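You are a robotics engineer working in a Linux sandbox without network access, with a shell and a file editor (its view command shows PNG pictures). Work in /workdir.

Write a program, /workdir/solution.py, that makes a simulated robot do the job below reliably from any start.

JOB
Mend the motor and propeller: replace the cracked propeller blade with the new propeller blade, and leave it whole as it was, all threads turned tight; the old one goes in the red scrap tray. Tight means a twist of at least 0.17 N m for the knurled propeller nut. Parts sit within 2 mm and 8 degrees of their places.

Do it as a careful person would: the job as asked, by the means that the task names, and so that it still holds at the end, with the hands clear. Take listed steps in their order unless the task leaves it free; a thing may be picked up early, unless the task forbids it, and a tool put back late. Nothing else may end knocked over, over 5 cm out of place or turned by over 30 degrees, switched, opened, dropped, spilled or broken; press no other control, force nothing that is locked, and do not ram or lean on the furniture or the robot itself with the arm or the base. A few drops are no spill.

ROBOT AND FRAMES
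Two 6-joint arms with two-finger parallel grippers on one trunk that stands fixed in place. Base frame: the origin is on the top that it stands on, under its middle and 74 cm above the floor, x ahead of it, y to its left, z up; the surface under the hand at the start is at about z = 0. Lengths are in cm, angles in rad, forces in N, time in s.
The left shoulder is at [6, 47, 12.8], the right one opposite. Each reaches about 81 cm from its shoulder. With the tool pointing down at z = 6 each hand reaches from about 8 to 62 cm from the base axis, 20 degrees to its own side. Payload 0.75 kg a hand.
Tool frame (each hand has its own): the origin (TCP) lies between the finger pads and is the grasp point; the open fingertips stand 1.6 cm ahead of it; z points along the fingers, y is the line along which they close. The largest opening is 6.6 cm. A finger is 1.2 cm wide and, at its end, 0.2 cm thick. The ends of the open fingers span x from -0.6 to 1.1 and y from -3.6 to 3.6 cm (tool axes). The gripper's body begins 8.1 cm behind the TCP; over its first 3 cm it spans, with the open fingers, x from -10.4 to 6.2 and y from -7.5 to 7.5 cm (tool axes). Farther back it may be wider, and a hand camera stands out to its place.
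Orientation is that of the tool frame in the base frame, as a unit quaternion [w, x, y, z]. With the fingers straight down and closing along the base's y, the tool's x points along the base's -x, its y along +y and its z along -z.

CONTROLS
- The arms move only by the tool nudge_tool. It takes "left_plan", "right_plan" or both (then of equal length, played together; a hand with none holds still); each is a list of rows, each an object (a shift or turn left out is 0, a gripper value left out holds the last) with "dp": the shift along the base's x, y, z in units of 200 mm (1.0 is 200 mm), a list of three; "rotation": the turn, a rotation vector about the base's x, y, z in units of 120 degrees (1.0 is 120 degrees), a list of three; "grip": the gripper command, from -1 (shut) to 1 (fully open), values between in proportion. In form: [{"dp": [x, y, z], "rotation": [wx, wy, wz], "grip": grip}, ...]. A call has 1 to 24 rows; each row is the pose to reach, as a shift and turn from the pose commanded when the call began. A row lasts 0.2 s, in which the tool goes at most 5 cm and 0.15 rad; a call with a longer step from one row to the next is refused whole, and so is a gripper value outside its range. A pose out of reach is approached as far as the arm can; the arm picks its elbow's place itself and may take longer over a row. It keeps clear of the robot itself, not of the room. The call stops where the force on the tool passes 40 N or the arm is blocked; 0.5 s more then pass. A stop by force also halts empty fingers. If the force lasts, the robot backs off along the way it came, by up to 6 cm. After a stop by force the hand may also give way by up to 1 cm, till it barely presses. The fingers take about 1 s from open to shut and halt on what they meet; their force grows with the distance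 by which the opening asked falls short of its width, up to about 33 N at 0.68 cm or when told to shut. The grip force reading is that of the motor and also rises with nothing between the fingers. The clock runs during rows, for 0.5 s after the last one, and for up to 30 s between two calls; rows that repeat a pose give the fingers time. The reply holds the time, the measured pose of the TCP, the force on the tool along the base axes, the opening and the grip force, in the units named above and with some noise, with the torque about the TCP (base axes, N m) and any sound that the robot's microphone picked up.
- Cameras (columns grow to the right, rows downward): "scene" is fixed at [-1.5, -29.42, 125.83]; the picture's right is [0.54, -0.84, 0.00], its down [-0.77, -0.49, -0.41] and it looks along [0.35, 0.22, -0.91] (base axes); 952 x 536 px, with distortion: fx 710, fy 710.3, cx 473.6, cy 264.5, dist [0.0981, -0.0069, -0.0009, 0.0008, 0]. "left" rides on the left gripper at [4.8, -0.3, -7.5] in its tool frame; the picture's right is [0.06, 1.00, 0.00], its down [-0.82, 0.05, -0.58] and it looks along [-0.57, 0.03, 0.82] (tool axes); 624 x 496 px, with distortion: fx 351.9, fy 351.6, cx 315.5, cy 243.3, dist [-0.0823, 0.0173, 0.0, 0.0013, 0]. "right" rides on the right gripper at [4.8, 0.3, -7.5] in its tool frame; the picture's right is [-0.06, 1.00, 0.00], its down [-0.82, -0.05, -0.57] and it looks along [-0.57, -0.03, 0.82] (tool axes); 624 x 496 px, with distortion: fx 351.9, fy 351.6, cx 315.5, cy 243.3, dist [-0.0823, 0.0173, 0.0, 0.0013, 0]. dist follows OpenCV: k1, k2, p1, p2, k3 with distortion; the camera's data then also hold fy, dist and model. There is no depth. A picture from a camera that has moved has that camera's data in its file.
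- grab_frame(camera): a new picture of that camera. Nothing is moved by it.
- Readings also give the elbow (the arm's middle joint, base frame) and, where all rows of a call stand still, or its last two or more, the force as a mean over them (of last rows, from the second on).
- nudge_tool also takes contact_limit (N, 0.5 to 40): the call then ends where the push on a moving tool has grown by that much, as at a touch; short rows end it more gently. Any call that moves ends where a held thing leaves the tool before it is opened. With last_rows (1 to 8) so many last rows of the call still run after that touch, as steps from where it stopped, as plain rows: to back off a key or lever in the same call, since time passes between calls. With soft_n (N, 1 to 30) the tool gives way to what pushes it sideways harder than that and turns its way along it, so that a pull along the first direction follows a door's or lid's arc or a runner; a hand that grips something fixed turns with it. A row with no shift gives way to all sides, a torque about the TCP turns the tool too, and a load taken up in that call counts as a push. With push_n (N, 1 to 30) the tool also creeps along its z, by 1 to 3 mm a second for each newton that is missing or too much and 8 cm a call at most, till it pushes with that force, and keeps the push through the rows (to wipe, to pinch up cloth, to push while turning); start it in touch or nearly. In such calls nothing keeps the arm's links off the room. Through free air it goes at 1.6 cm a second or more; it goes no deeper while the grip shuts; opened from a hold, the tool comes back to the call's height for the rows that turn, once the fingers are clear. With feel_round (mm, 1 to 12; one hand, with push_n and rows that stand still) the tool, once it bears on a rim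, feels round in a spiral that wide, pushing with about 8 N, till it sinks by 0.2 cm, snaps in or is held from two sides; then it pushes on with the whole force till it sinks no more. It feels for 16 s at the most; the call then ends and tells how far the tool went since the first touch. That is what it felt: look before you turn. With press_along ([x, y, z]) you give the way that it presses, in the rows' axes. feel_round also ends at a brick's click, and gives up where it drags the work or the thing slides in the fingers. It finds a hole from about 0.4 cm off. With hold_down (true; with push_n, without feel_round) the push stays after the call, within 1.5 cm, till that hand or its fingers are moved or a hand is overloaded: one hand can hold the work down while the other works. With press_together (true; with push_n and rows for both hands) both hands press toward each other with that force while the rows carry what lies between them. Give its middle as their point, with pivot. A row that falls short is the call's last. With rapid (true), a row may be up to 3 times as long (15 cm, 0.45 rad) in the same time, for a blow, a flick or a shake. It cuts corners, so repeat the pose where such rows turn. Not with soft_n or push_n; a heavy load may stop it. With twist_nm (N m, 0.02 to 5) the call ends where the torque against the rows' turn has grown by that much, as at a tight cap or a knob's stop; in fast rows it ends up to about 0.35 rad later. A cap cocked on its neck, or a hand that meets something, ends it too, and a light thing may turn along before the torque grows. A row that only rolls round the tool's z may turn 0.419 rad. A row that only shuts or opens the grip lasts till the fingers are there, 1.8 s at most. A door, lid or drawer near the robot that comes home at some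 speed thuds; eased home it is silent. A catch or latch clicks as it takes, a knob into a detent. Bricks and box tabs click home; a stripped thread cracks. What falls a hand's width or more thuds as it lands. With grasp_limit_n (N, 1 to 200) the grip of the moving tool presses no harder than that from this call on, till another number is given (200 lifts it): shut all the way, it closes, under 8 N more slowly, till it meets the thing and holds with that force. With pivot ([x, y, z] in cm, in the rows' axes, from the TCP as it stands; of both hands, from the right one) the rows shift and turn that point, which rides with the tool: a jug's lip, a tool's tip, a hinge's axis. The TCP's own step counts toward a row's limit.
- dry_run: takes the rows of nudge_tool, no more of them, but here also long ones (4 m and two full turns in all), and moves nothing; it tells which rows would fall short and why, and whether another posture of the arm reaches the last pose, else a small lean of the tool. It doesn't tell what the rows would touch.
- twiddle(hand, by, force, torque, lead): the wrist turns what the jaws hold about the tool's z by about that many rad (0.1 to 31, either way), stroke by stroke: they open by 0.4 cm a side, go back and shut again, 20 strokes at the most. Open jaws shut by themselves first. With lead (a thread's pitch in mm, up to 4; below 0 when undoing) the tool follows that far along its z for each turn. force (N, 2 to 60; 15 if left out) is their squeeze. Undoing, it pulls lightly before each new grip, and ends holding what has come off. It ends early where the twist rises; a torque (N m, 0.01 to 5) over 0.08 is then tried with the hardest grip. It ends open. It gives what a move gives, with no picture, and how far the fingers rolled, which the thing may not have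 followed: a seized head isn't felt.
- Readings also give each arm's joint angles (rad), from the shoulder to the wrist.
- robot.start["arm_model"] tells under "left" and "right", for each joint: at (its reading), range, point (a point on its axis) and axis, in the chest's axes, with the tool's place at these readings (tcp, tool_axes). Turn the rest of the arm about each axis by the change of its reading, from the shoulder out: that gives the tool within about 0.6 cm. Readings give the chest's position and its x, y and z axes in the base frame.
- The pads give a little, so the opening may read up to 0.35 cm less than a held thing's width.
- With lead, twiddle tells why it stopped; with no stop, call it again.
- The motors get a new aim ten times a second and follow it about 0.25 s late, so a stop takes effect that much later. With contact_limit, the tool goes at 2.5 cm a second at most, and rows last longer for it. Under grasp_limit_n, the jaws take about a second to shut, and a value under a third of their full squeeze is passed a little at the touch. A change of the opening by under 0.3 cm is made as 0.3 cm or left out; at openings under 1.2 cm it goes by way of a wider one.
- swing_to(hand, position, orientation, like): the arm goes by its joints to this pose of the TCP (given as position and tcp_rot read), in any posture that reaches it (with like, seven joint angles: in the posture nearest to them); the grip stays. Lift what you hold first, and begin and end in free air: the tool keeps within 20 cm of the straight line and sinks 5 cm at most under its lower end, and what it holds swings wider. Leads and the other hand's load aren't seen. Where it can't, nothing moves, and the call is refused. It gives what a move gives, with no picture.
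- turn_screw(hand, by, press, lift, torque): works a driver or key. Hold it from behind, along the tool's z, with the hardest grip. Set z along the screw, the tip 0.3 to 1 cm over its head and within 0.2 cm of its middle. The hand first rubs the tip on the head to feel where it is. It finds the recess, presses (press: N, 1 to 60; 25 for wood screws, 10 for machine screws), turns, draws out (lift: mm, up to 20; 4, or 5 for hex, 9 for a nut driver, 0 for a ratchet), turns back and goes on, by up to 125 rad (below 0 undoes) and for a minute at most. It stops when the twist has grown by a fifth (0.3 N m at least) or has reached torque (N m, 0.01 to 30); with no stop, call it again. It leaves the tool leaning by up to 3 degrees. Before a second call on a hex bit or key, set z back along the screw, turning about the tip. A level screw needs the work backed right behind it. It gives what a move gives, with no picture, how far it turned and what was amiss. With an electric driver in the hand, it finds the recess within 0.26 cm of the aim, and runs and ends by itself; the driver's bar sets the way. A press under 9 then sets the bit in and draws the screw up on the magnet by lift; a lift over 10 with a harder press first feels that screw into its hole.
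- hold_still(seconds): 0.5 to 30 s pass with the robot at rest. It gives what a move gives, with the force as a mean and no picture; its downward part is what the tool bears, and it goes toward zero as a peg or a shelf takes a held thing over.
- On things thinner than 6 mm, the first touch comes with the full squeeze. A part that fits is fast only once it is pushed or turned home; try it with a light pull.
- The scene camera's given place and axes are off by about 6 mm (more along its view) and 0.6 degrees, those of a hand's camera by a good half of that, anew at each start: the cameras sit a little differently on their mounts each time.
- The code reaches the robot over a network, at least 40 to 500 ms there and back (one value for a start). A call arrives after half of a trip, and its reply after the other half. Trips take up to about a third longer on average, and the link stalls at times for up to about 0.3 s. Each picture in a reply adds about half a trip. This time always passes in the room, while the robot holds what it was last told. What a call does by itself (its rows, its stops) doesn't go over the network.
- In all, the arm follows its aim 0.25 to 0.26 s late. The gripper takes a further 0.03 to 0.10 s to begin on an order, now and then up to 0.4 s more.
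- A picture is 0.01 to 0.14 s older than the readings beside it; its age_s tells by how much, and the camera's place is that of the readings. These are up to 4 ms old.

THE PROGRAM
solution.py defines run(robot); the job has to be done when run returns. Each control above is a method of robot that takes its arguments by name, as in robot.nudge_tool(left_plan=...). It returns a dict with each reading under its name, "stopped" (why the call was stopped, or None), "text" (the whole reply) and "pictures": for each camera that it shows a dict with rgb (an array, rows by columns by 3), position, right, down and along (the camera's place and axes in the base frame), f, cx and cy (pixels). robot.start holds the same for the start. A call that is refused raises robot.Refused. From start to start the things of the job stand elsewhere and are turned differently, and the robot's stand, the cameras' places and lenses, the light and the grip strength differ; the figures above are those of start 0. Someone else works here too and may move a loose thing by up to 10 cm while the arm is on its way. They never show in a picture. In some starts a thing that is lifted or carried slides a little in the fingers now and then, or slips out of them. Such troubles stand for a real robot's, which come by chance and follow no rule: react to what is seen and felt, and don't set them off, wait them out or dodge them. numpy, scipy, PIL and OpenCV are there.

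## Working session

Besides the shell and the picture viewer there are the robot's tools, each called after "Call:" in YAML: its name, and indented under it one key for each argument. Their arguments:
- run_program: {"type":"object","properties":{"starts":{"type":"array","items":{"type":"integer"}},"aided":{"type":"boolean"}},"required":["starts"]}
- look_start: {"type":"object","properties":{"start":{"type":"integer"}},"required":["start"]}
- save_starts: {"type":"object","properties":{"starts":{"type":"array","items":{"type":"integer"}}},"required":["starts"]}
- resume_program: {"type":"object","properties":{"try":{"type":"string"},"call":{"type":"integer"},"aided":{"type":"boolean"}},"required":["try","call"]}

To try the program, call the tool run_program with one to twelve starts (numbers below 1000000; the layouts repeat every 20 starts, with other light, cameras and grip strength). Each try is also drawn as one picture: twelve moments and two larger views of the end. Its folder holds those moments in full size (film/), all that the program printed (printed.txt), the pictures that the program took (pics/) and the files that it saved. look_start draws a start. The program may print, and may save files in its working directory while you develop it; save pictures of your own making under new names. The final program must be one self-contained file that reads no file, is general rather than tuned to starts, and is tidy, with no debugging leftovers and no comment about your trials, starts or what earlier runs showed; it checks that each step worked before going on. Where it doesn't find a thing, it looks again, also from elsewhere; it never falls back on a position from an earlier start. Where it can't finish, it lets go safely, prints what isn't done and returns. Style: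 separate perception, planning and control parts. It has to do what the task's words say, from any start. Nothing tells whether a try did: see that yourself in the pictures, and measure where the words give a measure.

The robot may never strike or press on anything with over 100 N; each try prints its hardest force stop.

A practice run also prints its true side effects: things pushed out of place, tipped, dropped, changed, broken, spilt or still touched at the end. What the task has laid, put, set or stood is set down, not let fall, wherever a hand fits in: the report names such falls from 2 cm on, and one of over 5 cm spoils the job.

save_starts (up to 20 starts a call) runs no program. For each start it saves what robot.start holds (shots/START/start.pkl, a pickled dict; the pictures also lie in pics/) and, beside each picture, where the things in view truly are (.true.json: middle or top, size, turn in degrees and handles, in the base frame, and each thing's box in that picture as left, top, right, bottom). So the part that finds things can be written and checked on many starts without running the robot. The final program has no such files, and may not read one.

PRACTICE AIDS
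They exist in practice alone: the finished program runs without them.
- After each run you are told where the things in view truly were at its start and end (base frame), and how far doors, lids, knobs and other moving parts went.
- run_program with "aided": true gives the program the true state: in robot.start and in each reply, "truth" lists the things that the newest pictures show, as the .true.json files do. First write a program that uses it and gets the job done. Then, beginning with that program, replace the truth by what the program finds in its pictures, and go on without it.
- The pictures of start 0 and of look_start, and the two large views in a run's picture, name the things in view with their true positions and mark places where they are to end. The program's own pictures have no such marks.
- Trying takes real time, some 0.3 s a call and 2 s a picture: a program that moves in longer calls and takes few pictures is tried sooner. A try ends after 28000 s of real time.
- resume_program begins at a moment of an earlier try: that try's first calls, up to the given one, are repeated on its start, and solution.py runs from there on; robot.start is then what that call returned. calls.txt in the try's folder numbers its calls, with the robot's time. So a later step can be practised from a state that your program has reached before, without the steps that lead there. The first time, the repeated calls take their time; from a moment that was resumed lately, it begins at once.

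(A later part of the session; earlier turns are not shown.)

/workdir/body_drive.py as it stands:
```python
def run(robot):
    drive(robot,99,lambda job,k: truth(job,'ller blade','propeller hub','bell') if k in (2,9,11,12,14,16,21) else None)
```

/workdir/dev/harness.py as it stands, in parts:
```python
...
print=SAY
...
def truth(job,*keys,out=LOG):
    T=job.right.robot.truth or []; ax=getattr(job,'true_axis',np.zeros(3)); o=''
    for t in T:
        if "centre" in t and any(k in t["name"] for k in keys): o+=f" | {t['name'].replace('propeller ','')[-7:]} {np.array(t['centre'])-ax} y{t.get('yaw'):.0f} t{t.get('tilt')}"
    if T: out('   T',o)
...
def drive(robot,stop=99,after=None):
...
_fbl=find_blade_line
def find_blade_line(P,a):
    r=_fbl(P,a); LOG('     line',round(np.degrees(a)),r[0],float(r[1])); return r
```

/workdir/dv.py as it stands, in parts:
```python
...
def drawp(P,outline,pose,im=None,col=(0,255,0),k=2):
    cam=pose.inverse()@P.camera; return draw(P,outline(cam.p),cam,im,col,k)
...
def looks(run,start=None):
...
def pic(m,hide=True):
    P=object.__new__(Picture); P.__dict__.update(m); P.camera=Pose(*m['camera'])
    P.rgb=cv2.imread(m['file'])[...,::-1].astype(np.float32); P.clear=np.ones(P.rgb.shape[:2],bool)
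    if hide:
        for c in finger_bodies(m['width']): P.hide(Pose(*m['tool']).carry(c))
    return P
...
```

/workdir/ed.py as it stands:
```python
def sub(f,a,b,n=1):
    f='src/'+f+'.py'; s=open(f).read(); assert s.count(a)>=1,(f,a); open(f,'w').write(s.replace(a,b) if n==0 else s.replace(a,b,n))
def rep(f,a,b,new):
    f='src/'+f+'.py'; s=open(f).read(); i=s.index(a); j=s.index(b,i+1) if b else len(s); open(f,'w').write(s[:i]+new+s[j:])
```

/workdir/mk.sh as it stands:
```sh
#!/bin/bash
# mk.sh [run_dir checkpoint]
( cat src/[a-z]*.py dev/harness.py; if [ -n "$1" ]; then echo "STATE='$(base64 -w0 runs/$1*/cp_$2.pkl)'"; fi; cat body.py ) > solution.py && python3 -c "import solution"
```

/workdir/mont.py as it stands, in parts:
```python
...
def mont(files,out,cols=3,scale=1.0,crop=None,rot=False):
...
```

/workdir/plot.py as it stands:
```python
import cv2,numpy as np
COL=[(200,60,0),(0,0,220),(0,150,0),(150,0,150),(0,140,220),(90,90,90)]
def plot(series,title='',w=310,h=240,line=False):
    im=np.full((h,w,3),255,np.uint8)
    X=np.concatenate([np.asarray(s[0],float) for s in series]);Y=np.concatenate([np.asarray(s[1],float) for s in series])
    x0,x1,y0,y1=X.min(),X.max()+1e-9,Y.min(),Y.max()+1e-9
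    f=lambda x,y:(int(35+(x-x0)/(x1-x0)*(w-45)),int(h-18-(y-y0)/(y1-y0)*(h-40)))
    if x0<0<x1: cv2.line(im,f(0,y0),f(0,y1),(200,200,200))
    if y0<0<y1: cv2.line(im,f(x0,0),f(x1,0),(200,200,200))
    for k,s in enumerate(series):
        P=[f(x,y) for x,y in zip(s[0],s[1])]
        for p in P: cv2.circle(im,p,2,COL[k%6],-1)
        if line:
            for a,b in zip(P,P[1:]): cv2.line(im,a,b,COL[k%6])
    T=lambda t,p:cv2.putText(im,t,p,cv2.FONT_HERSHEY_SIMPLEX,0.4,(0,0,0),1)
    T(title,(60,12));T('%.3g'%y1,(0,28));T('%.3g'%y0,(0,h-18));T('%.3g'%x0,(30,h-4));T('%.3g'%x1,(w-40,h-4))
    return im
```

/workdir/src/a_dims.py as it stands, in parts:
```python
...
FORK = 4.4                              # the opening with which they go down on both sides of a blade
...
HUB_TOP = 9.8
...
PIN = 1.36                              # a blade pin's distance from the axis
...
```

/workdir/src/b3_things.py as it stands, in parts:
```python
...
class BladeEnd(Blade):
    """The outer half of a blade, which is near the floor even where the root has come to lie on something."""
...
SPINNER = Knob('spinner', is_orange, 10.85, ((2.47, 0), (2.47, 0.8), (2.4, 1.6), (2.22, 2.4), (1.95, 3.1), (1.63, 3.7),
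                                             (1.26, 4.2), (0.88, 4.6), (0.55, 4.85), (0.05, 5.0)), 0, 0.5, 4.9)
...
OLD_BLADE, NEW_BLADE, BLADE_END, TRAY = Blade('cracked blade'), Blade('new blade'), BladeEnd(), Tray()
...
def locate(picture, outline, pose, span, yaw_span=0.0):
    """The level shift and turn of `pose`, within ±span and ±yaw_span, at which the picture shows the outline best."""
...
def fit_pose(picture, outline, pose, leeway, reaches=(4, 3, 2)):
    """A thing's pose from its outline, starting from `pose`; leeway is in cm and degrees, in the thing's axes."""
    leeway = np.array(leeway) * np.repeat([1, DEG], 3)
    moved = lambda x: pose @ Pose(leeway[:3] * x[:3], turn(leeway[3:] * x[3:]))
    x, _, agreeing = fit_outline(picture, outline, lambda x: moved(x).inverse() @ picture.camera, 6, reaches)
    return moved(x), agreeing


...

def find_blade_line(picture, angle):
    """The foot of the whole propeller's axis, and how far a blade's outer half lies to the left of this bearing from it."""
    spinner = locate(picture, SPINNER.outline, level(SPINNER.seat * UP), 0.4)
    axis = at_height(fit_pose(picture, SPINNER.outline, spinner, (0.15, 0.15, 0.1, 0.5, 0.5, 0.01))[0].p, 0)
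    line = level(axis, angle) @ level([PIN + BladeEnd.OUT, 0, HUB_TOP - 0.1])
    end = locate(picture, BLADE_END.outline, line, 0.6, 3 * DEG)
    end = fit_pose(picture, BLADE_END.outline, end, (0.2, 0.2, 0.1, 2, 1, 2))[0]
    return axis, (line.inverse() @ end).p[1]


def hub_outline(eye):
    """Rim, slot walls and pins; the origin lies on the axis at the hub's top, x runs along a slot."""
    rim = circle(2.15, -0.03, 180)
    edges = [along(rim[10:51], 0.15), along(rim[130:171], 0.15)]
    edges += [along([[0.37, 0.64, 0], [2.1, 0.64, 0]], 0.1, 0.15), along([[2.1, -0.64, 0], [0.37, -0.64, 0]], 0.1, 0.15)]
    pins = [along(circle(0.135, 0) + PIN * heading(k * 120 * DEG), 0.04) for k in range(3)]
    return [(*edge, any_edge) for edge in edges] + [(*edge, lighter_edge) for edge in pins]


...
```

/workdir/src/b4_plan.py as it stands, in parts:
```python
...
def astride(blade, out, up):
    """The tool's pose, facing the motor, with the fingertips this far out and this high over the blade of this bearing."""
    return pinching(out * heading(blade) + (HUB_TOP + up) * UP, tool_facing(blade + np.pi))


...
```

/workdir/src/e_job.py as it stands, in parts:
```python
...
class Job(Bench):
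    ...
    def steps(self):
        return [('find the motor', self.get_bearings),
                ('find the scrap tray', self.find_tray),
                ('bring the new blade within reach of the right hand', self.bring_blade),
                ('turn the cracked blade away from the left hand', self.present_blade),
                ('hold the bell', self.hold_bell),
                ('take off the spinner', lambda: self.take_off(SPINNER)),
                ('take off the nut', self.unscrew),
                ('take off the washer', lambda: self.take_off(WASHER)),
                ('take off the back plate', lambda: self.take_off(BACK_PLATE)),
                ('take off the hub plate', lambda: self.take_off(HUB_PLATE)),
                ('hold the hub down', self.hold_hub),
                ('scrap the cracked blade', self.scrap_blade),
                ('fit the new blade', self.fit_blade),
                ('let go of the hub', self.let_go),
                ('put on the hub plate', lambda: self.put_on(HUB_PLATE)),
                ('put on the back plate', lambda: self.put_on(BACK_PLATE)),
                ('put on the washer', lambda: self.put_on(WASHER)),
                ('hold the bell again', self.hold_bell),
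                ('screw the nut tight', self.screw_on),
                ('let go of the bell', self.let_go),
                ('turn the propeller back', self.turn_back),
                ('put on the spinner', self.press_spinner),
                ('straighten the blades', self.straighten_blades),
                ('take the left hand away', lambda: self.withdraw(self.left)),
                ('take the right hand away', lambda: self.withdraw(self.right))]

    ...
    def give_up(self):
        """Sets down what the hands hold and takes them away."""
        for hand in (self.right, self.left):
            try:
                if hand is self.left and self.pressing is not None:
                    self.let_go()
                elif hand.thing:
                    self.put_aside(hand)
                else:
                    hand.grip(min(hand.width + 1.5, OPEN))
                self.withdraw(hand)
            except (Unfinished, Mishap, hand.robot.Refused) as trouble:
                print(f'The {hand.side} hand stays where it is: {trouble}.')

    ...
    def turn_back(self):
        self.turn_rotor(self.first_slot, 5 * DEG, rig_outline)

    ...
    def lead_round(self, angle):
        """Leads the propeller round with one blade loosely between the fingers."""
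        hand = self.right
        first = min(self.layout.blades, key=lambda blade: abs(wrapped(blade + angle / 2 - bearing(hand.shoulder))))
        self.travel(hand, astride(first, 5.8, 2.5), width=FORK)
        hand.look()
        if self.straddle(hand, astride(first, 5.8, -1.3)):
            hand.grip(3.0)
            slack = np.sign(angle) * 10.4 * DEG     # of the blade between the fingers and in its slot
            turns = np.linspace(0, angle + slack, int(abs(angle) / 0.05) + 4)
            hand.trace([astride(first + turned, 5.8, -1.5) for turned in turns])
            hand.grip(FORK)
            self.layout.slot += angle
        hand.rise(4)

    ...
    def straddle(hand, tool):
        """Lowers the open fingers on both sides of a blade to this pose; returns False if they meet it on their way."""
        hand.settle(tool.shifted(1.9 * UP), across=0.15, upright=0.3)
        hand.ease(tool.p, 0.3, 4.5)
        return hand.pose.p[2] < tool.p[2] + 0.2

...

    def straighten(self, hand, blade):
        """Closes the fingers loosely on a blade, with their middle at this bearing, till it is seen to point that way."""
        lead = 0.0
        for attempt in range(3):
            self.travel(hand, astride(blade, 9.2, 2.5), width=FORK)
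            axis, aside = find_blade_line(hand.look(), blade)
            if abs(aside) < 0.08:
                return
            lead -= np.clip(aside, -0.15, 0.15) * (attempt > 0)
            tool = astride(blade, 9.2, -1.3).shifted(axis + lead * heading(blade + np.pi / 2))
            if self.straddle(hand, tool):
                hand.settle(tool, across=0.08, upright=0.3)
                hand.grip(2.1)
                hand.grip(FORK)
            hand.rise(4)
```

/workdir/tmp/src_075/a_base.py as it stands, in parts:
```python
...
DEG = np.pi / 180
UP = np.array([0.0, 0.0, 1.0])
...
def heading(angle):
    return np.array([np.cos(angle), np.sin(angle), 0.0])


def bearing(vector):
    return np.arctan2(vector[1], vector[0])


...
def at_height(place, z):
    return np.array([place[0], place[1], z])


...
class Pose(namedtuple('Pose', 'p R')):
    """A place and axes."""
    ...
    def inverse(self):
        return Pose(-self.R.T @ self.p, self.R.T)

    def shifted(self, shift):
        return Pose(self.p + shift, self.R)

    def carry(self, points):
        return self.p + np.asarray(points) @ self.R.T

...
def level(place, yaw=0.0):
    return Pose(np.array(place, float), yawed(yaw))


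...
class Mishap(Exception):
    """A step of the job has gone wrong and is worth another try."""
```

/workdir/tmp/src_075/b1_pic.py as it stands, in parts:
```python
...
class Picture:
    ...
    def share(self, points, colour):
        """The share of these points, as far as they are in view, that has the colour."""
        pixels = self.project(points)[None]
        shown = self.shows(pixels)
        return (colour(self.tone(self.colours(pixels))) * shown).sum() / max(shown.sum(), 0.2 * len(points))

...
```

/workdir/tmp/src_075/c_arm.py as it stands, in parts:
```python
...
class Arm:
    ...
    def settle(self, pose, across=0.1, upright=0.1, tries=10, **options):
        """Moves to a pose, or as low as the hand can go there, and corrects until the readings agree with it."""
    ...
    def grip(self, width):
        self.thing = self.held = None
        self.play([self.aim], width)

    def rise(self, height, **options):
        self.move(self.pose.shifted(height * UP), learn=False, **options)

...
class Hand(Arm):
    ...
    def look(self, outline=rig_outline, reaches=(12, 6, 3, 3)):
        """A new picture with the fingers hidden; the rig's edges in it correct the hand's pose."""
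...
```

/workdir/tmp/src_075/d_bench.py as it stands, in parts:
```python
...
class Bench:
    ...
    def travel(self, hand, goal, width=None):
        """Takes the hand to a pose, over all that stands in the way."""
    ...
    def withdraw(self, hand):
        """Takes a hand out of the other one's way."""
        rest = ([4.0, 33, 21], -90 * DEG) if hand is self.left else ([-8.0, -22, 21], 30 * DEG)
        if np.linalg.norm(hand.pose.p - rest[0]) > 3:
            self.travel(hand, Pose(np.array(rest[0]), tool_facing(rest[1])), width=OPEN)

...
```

```bash
cd /workdir && for s in 164 165 166 167; do sed -n '/\[22\]/,$p' runs/076_start$s/log.txt | grep -v "^   T"; done; python3 - <<'E'
exec(open('dv.py').read())
A=looks('076',165); ims=[]
for n in list(A)[-6:]:
    P=pic(A[n]); a=bearing(Pose(*A[n]['tool']).p); a=np.round(a/(60*DEG))*60*DEG
    ax,asd=find_blade_line(P,a)
    im=drawp(P,SPINNER.outline,level(ax+SPINNER.seat*UP),k=1); im=drawp(P,BLADE_END.outline,level(ax,a)@level([PIN+6.3,asd,9.7]),im,k=1); ims.append(im)
mont(ims,'tmp/m.png',3)
E
```

```text
[22] straighten the blades #81 t122
     line -180 [0.06 0.02 0.  ] -0.34
   92 ease True err [-0.15 -0.04 -0.15] push -0.11 pinch [-9.32 -0.08  8.36]
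     line -180 [0.09 0.02 0.  ] -0.0
     line -60 [0.01 0.11 0.  ] -0.06
     line 60 [0.06 0.23 0.  ] 0.23
   118 ease True err [ 0.08  0.12 -0.09] push -0.04 pinch [4.7  8.37 8.41]
     line 60 [0.07 0.2  0.  ] 0.06
[23] take the left hand away #124 t174
[24] take the right hand away #125 t177
[22] straighten the blades #78 t119
     line -180 [-0.25  0.03  0.  ] -0.43
   90 ease True err [-0.07 -0.04 -0.05] push -0.63 pinch [-9.54 -0.06  8.45]
     line -180 [-0.27  0.01  0.  ] -0.08
     line -60 [-0.05  0.11  0.  ] -0.17
   114 ease True err [-0.08 -0.02 -0.35] push -0.43 pinch [ 4.44 -7.92  8.16]
     line -60 [-0.07  0.12  0.  ] -0.02
   124 jump [-0.36 -0.41  0.15] [0.53 0.57]
     line 60 [0.09 0.19 0.  ] 0.2
   136 ease True err [-0.03  0.01 -0.1 ] push -0.12 pinch [4.63 8.22 8.41]
     line 60 [0.08 0.18 0.  ] 0.1
   155 ease True err [-0.04  0.06 -0.42] push -1.16 pinch [4.68 8.21 8.09]
     line 60 [0.09 0.2  0.  ] 0.04
[23] take the left hand away #161 t214
[24] take the right hand away #162 t216
[22] straighten the blades #79 t114
     line -180 [0.11 0.03 0.  ] -0.31
   93 ease True err [-0.12 -0.04 -0.06] push 0.2 pinch [-9.24 -0.06  8.45]
     line -180 [0.12 0.01 0.  ] 0.01
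     line -60 [-0.05  0.1   0.  ] -0.03
   108 jump [-0.32 -0.46  0.17] [0.48 0.56]
     line 60 [0.08 0.25 0.  ] 0.28
   110 UNSETTLED [ 0.09 -0.07  0.29] [ 2.8 -5.1  2.2]
   120 ease True err [ 0.08  0.03 -0.06] push -0.23 pinch [4.71 8.31 8.45]
     line 60 [0.08 0.25 0.  ] 0.02
[23] take the left hand away #134 t177
[24] take the right hand away #135 t179
[22] straighten the blades #79 t113
     line -60 [-0.06  0.11  0.  ] -0.29
   82 UNSETTLED [0.07 0.08 0.3 ] [3.6 4.7 3.4]
   92 ease True err [-0.03 -0.07 -0.21] push -0.96 pinch [ 4.48 -7.96  8.29]
     line -60 [-0.09  0.16  0.  ] -0.02
     line -180 [0.16 0.08 0.  ] -0.41
   113 ease True err [ 0.08  0.12 -0.34] push -0.56 pinch [-8.99  0.27  8.17]
     line -180 [0.17 0.07 0.  ] -0.07
     line 60 [-0.1  -0.04  0.  ] 0.01
[23] take the left hand away #125 t168
[24] take the right hand away #126 t170
```

View /workdir/tmp/m.png

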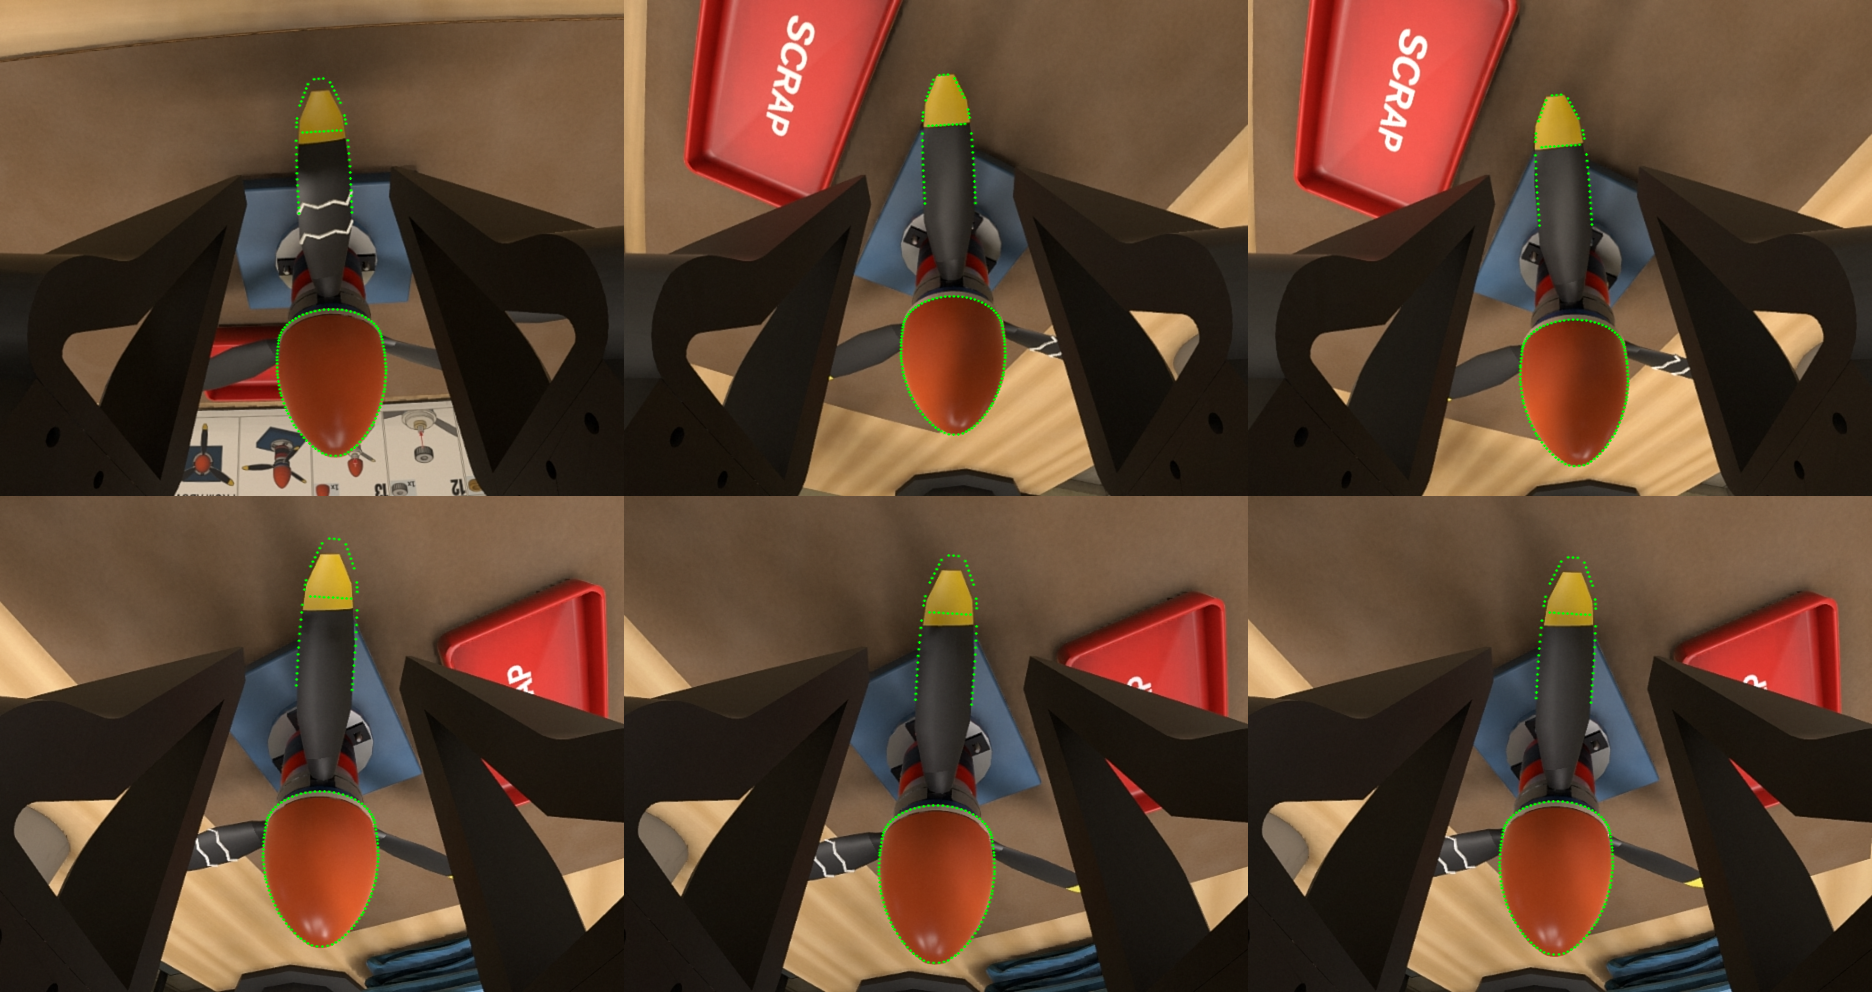

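```bash
cd /workdir && python3 - <<'E'
exec(open('ed.py').read())
rep('b3_things',"def find_blade_line(","def hub_outline(eye):",'''def find_blade_line(picture, angle):
    """The foot of the whole propeller's axis, and how far a blade's outer half lies to the left of this bearing from it.

    None where the blade's yellow tip does not show near that line.
    """
    spinner = locate(picture, SPINNER.outline, level(SPINNER.seat * UP), 0.4)
    axis = at_height(fit_pose(picture, SPINNER.outline, spinner, (0.15, 0.15, 0.1, 0.5, 0.5, 0.01))[0].p, 0)
    line = level(axis, angle) @ level([PIN + BladeEnd.OUT, 0, HUB_TOP - 0.1])
    end = locate(picture, BLADE_END.outline, line, 0.9, 4 * DEG)
    end = fit_pose(picture, BLADE_END.outline, end, (0.2, 0.2, 0.1, 2, 1, 2))[0]
    tip = end.carry(BLADE_END.marks[1][0] - 0.36 * UP)
    return (axis, (line.inverse() @ end).p[1]) if picture.share(tip, is_yellow) > 0.5 else None


''')
rep('e_job',"    def straighten(self, hand, blade):",None,'''    def straighten(self, hand, blade):
        """Closes the fingers loosely on a blade, with their middle at this bearing, till it is seen to point that way."""
        lead = 0.0
        for attempt in range(3):
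            self.travel(hand, astride(blade, 9.2, 2.5), width=FORK)
            seen = find_blade_line(hand.look(), blade)
            if seen is None:
                self.withdraw(hand)
                self.withdraw(self.left)
                self.turn_back()
                raise Mishap('a blade is not where it was at first')
            axis, aside = seen
            if abs(aside) < 0.08:
                return
            lead -= np.clip(aside, -0.15, 0.15) * (attempt > 0)
            beside = lambda shift: astride(blade, 9.2, -1.3).shifted(axis + shift * heading(blade + np.pi / 2))
            if self.straddle(hand, beside(aside)):
                hand.settle(beside(lead), across=0.08, upright=0.3)
                hand.grip(2.1)
                hand.grip(FORK)
            hand.rise(4)


''')
sub('e_job',"""                self.withdraw(hand)
                self.withdraw(self.left)
""","""                self.withdraw(self.left)
""")
sub('e_job',"slack = np.sign(angle) * 10.4 * DEG     #","slack = np.sign(angle) * 10 * DEG   #")
s=open('dev/harness.py').read().replace("r[0],float(r[1]))","r and r[0],r and float(r[1]))"); open('dev/harness.py','w').write(s)
E
python3 - <<'E'
exec(open('/workdir/dv.py').read())
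import time
for st in (164,165,166,167):
    A=looks('076',st)
    for n in list(A):
        T=Pose(*A[n]['tool'])
        if n<78 or abs(np.linalg.norm(T.p[:2])-8.9)>1: continue
        P=pic(A[n]); a=bearing(T.p); a=np.round(a/(60*DEG))*60*DEG; t=time.time()
        r=[find_blade_line(P,a+d*DEG) for d in (0,4,-4,9,-9,20)]
        print(st,n,[x and round(float(x[1]),2) for x in r],round((time.time()-t)/6,2))
E
```

```text
164 83 [-0.34, -0.88, 0.2, None, 0.86, None] 0.12
164 98 [-0.0, -0.54, 0.53, -0.92, None, None] 0.12
164 103 [-0.06, -0.64, 0.47, -1.29, 1.11, None] 0.11
164 106 [0.23, -0.27, 0.74, -0.91, None, None] 0.11
164 124 [0.06, -0.44, 0.57, -1.08, 1.24, None] 0.12
165 80 [-0.42, -0.94, 0.08, None, 0.72, None] 0.1
165 97 [-0.08, -0.59, 0.43, None, None, None] 0.1
165 102 [-0.17, -0.7, 0.37, -1.32, 1.07, None] 0.1
165 121 [-0.02, -0.51, 0.57, -1.22, 1.22, None] 0.11
165 124 [0.2, -0.3, 0.71, -0.94, None, None] 0.12
165 144 [0.1, -0.41, 0.6, -1.04, 1.28, None] 0.12
165 161 [0.04, -0.47, 0.54, -1.1, 1.21, None] 0.11
166 81 [-0.31, -0.85, 0.22, None, 0.89, None] 0.1
166 100 [0.01, -0.52, 0.54, -0.93, None, None] 0.1
166 105 [-0.03, -0.56, 0.5, -1.29, 1.17, None] 0.1
166 108 [0.28, -0.23, 0.78, -0.86, None, None] 0.12
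166 134 [0.01, -0.49, 0.52, -1.12, 1.2, None] 0.11
167 81 [-0.29, -0.83, 0.24, None, 0.91, None] 0.11
167 99 [-0.02, -0.56, 0.51, -1.22, 1.17, None] 0.13
167 103 [-0.41, -0.95, 0.13, None, 0.8, None] 0.1
167 121 [-0.07, -0.61, 0.46, None, 0.98, None] 0.11
167 125 [0.01, -0.52, 0.54, -1.13, 1.22, None] 0.1
```

```bash
cd /workdir && cat > body.py <<'E'
def run(robot):
    drive(robot,99,lambda job,k: truth(job,'ller blade','propeller hub','bell','stand','stator') if k in (2,9,11,12,14,16,20,21,22) else None)
E
cp body.py body_drive.py; ./mk.sh; cp -r src tmp/src_077
```

```text
(no output)
```

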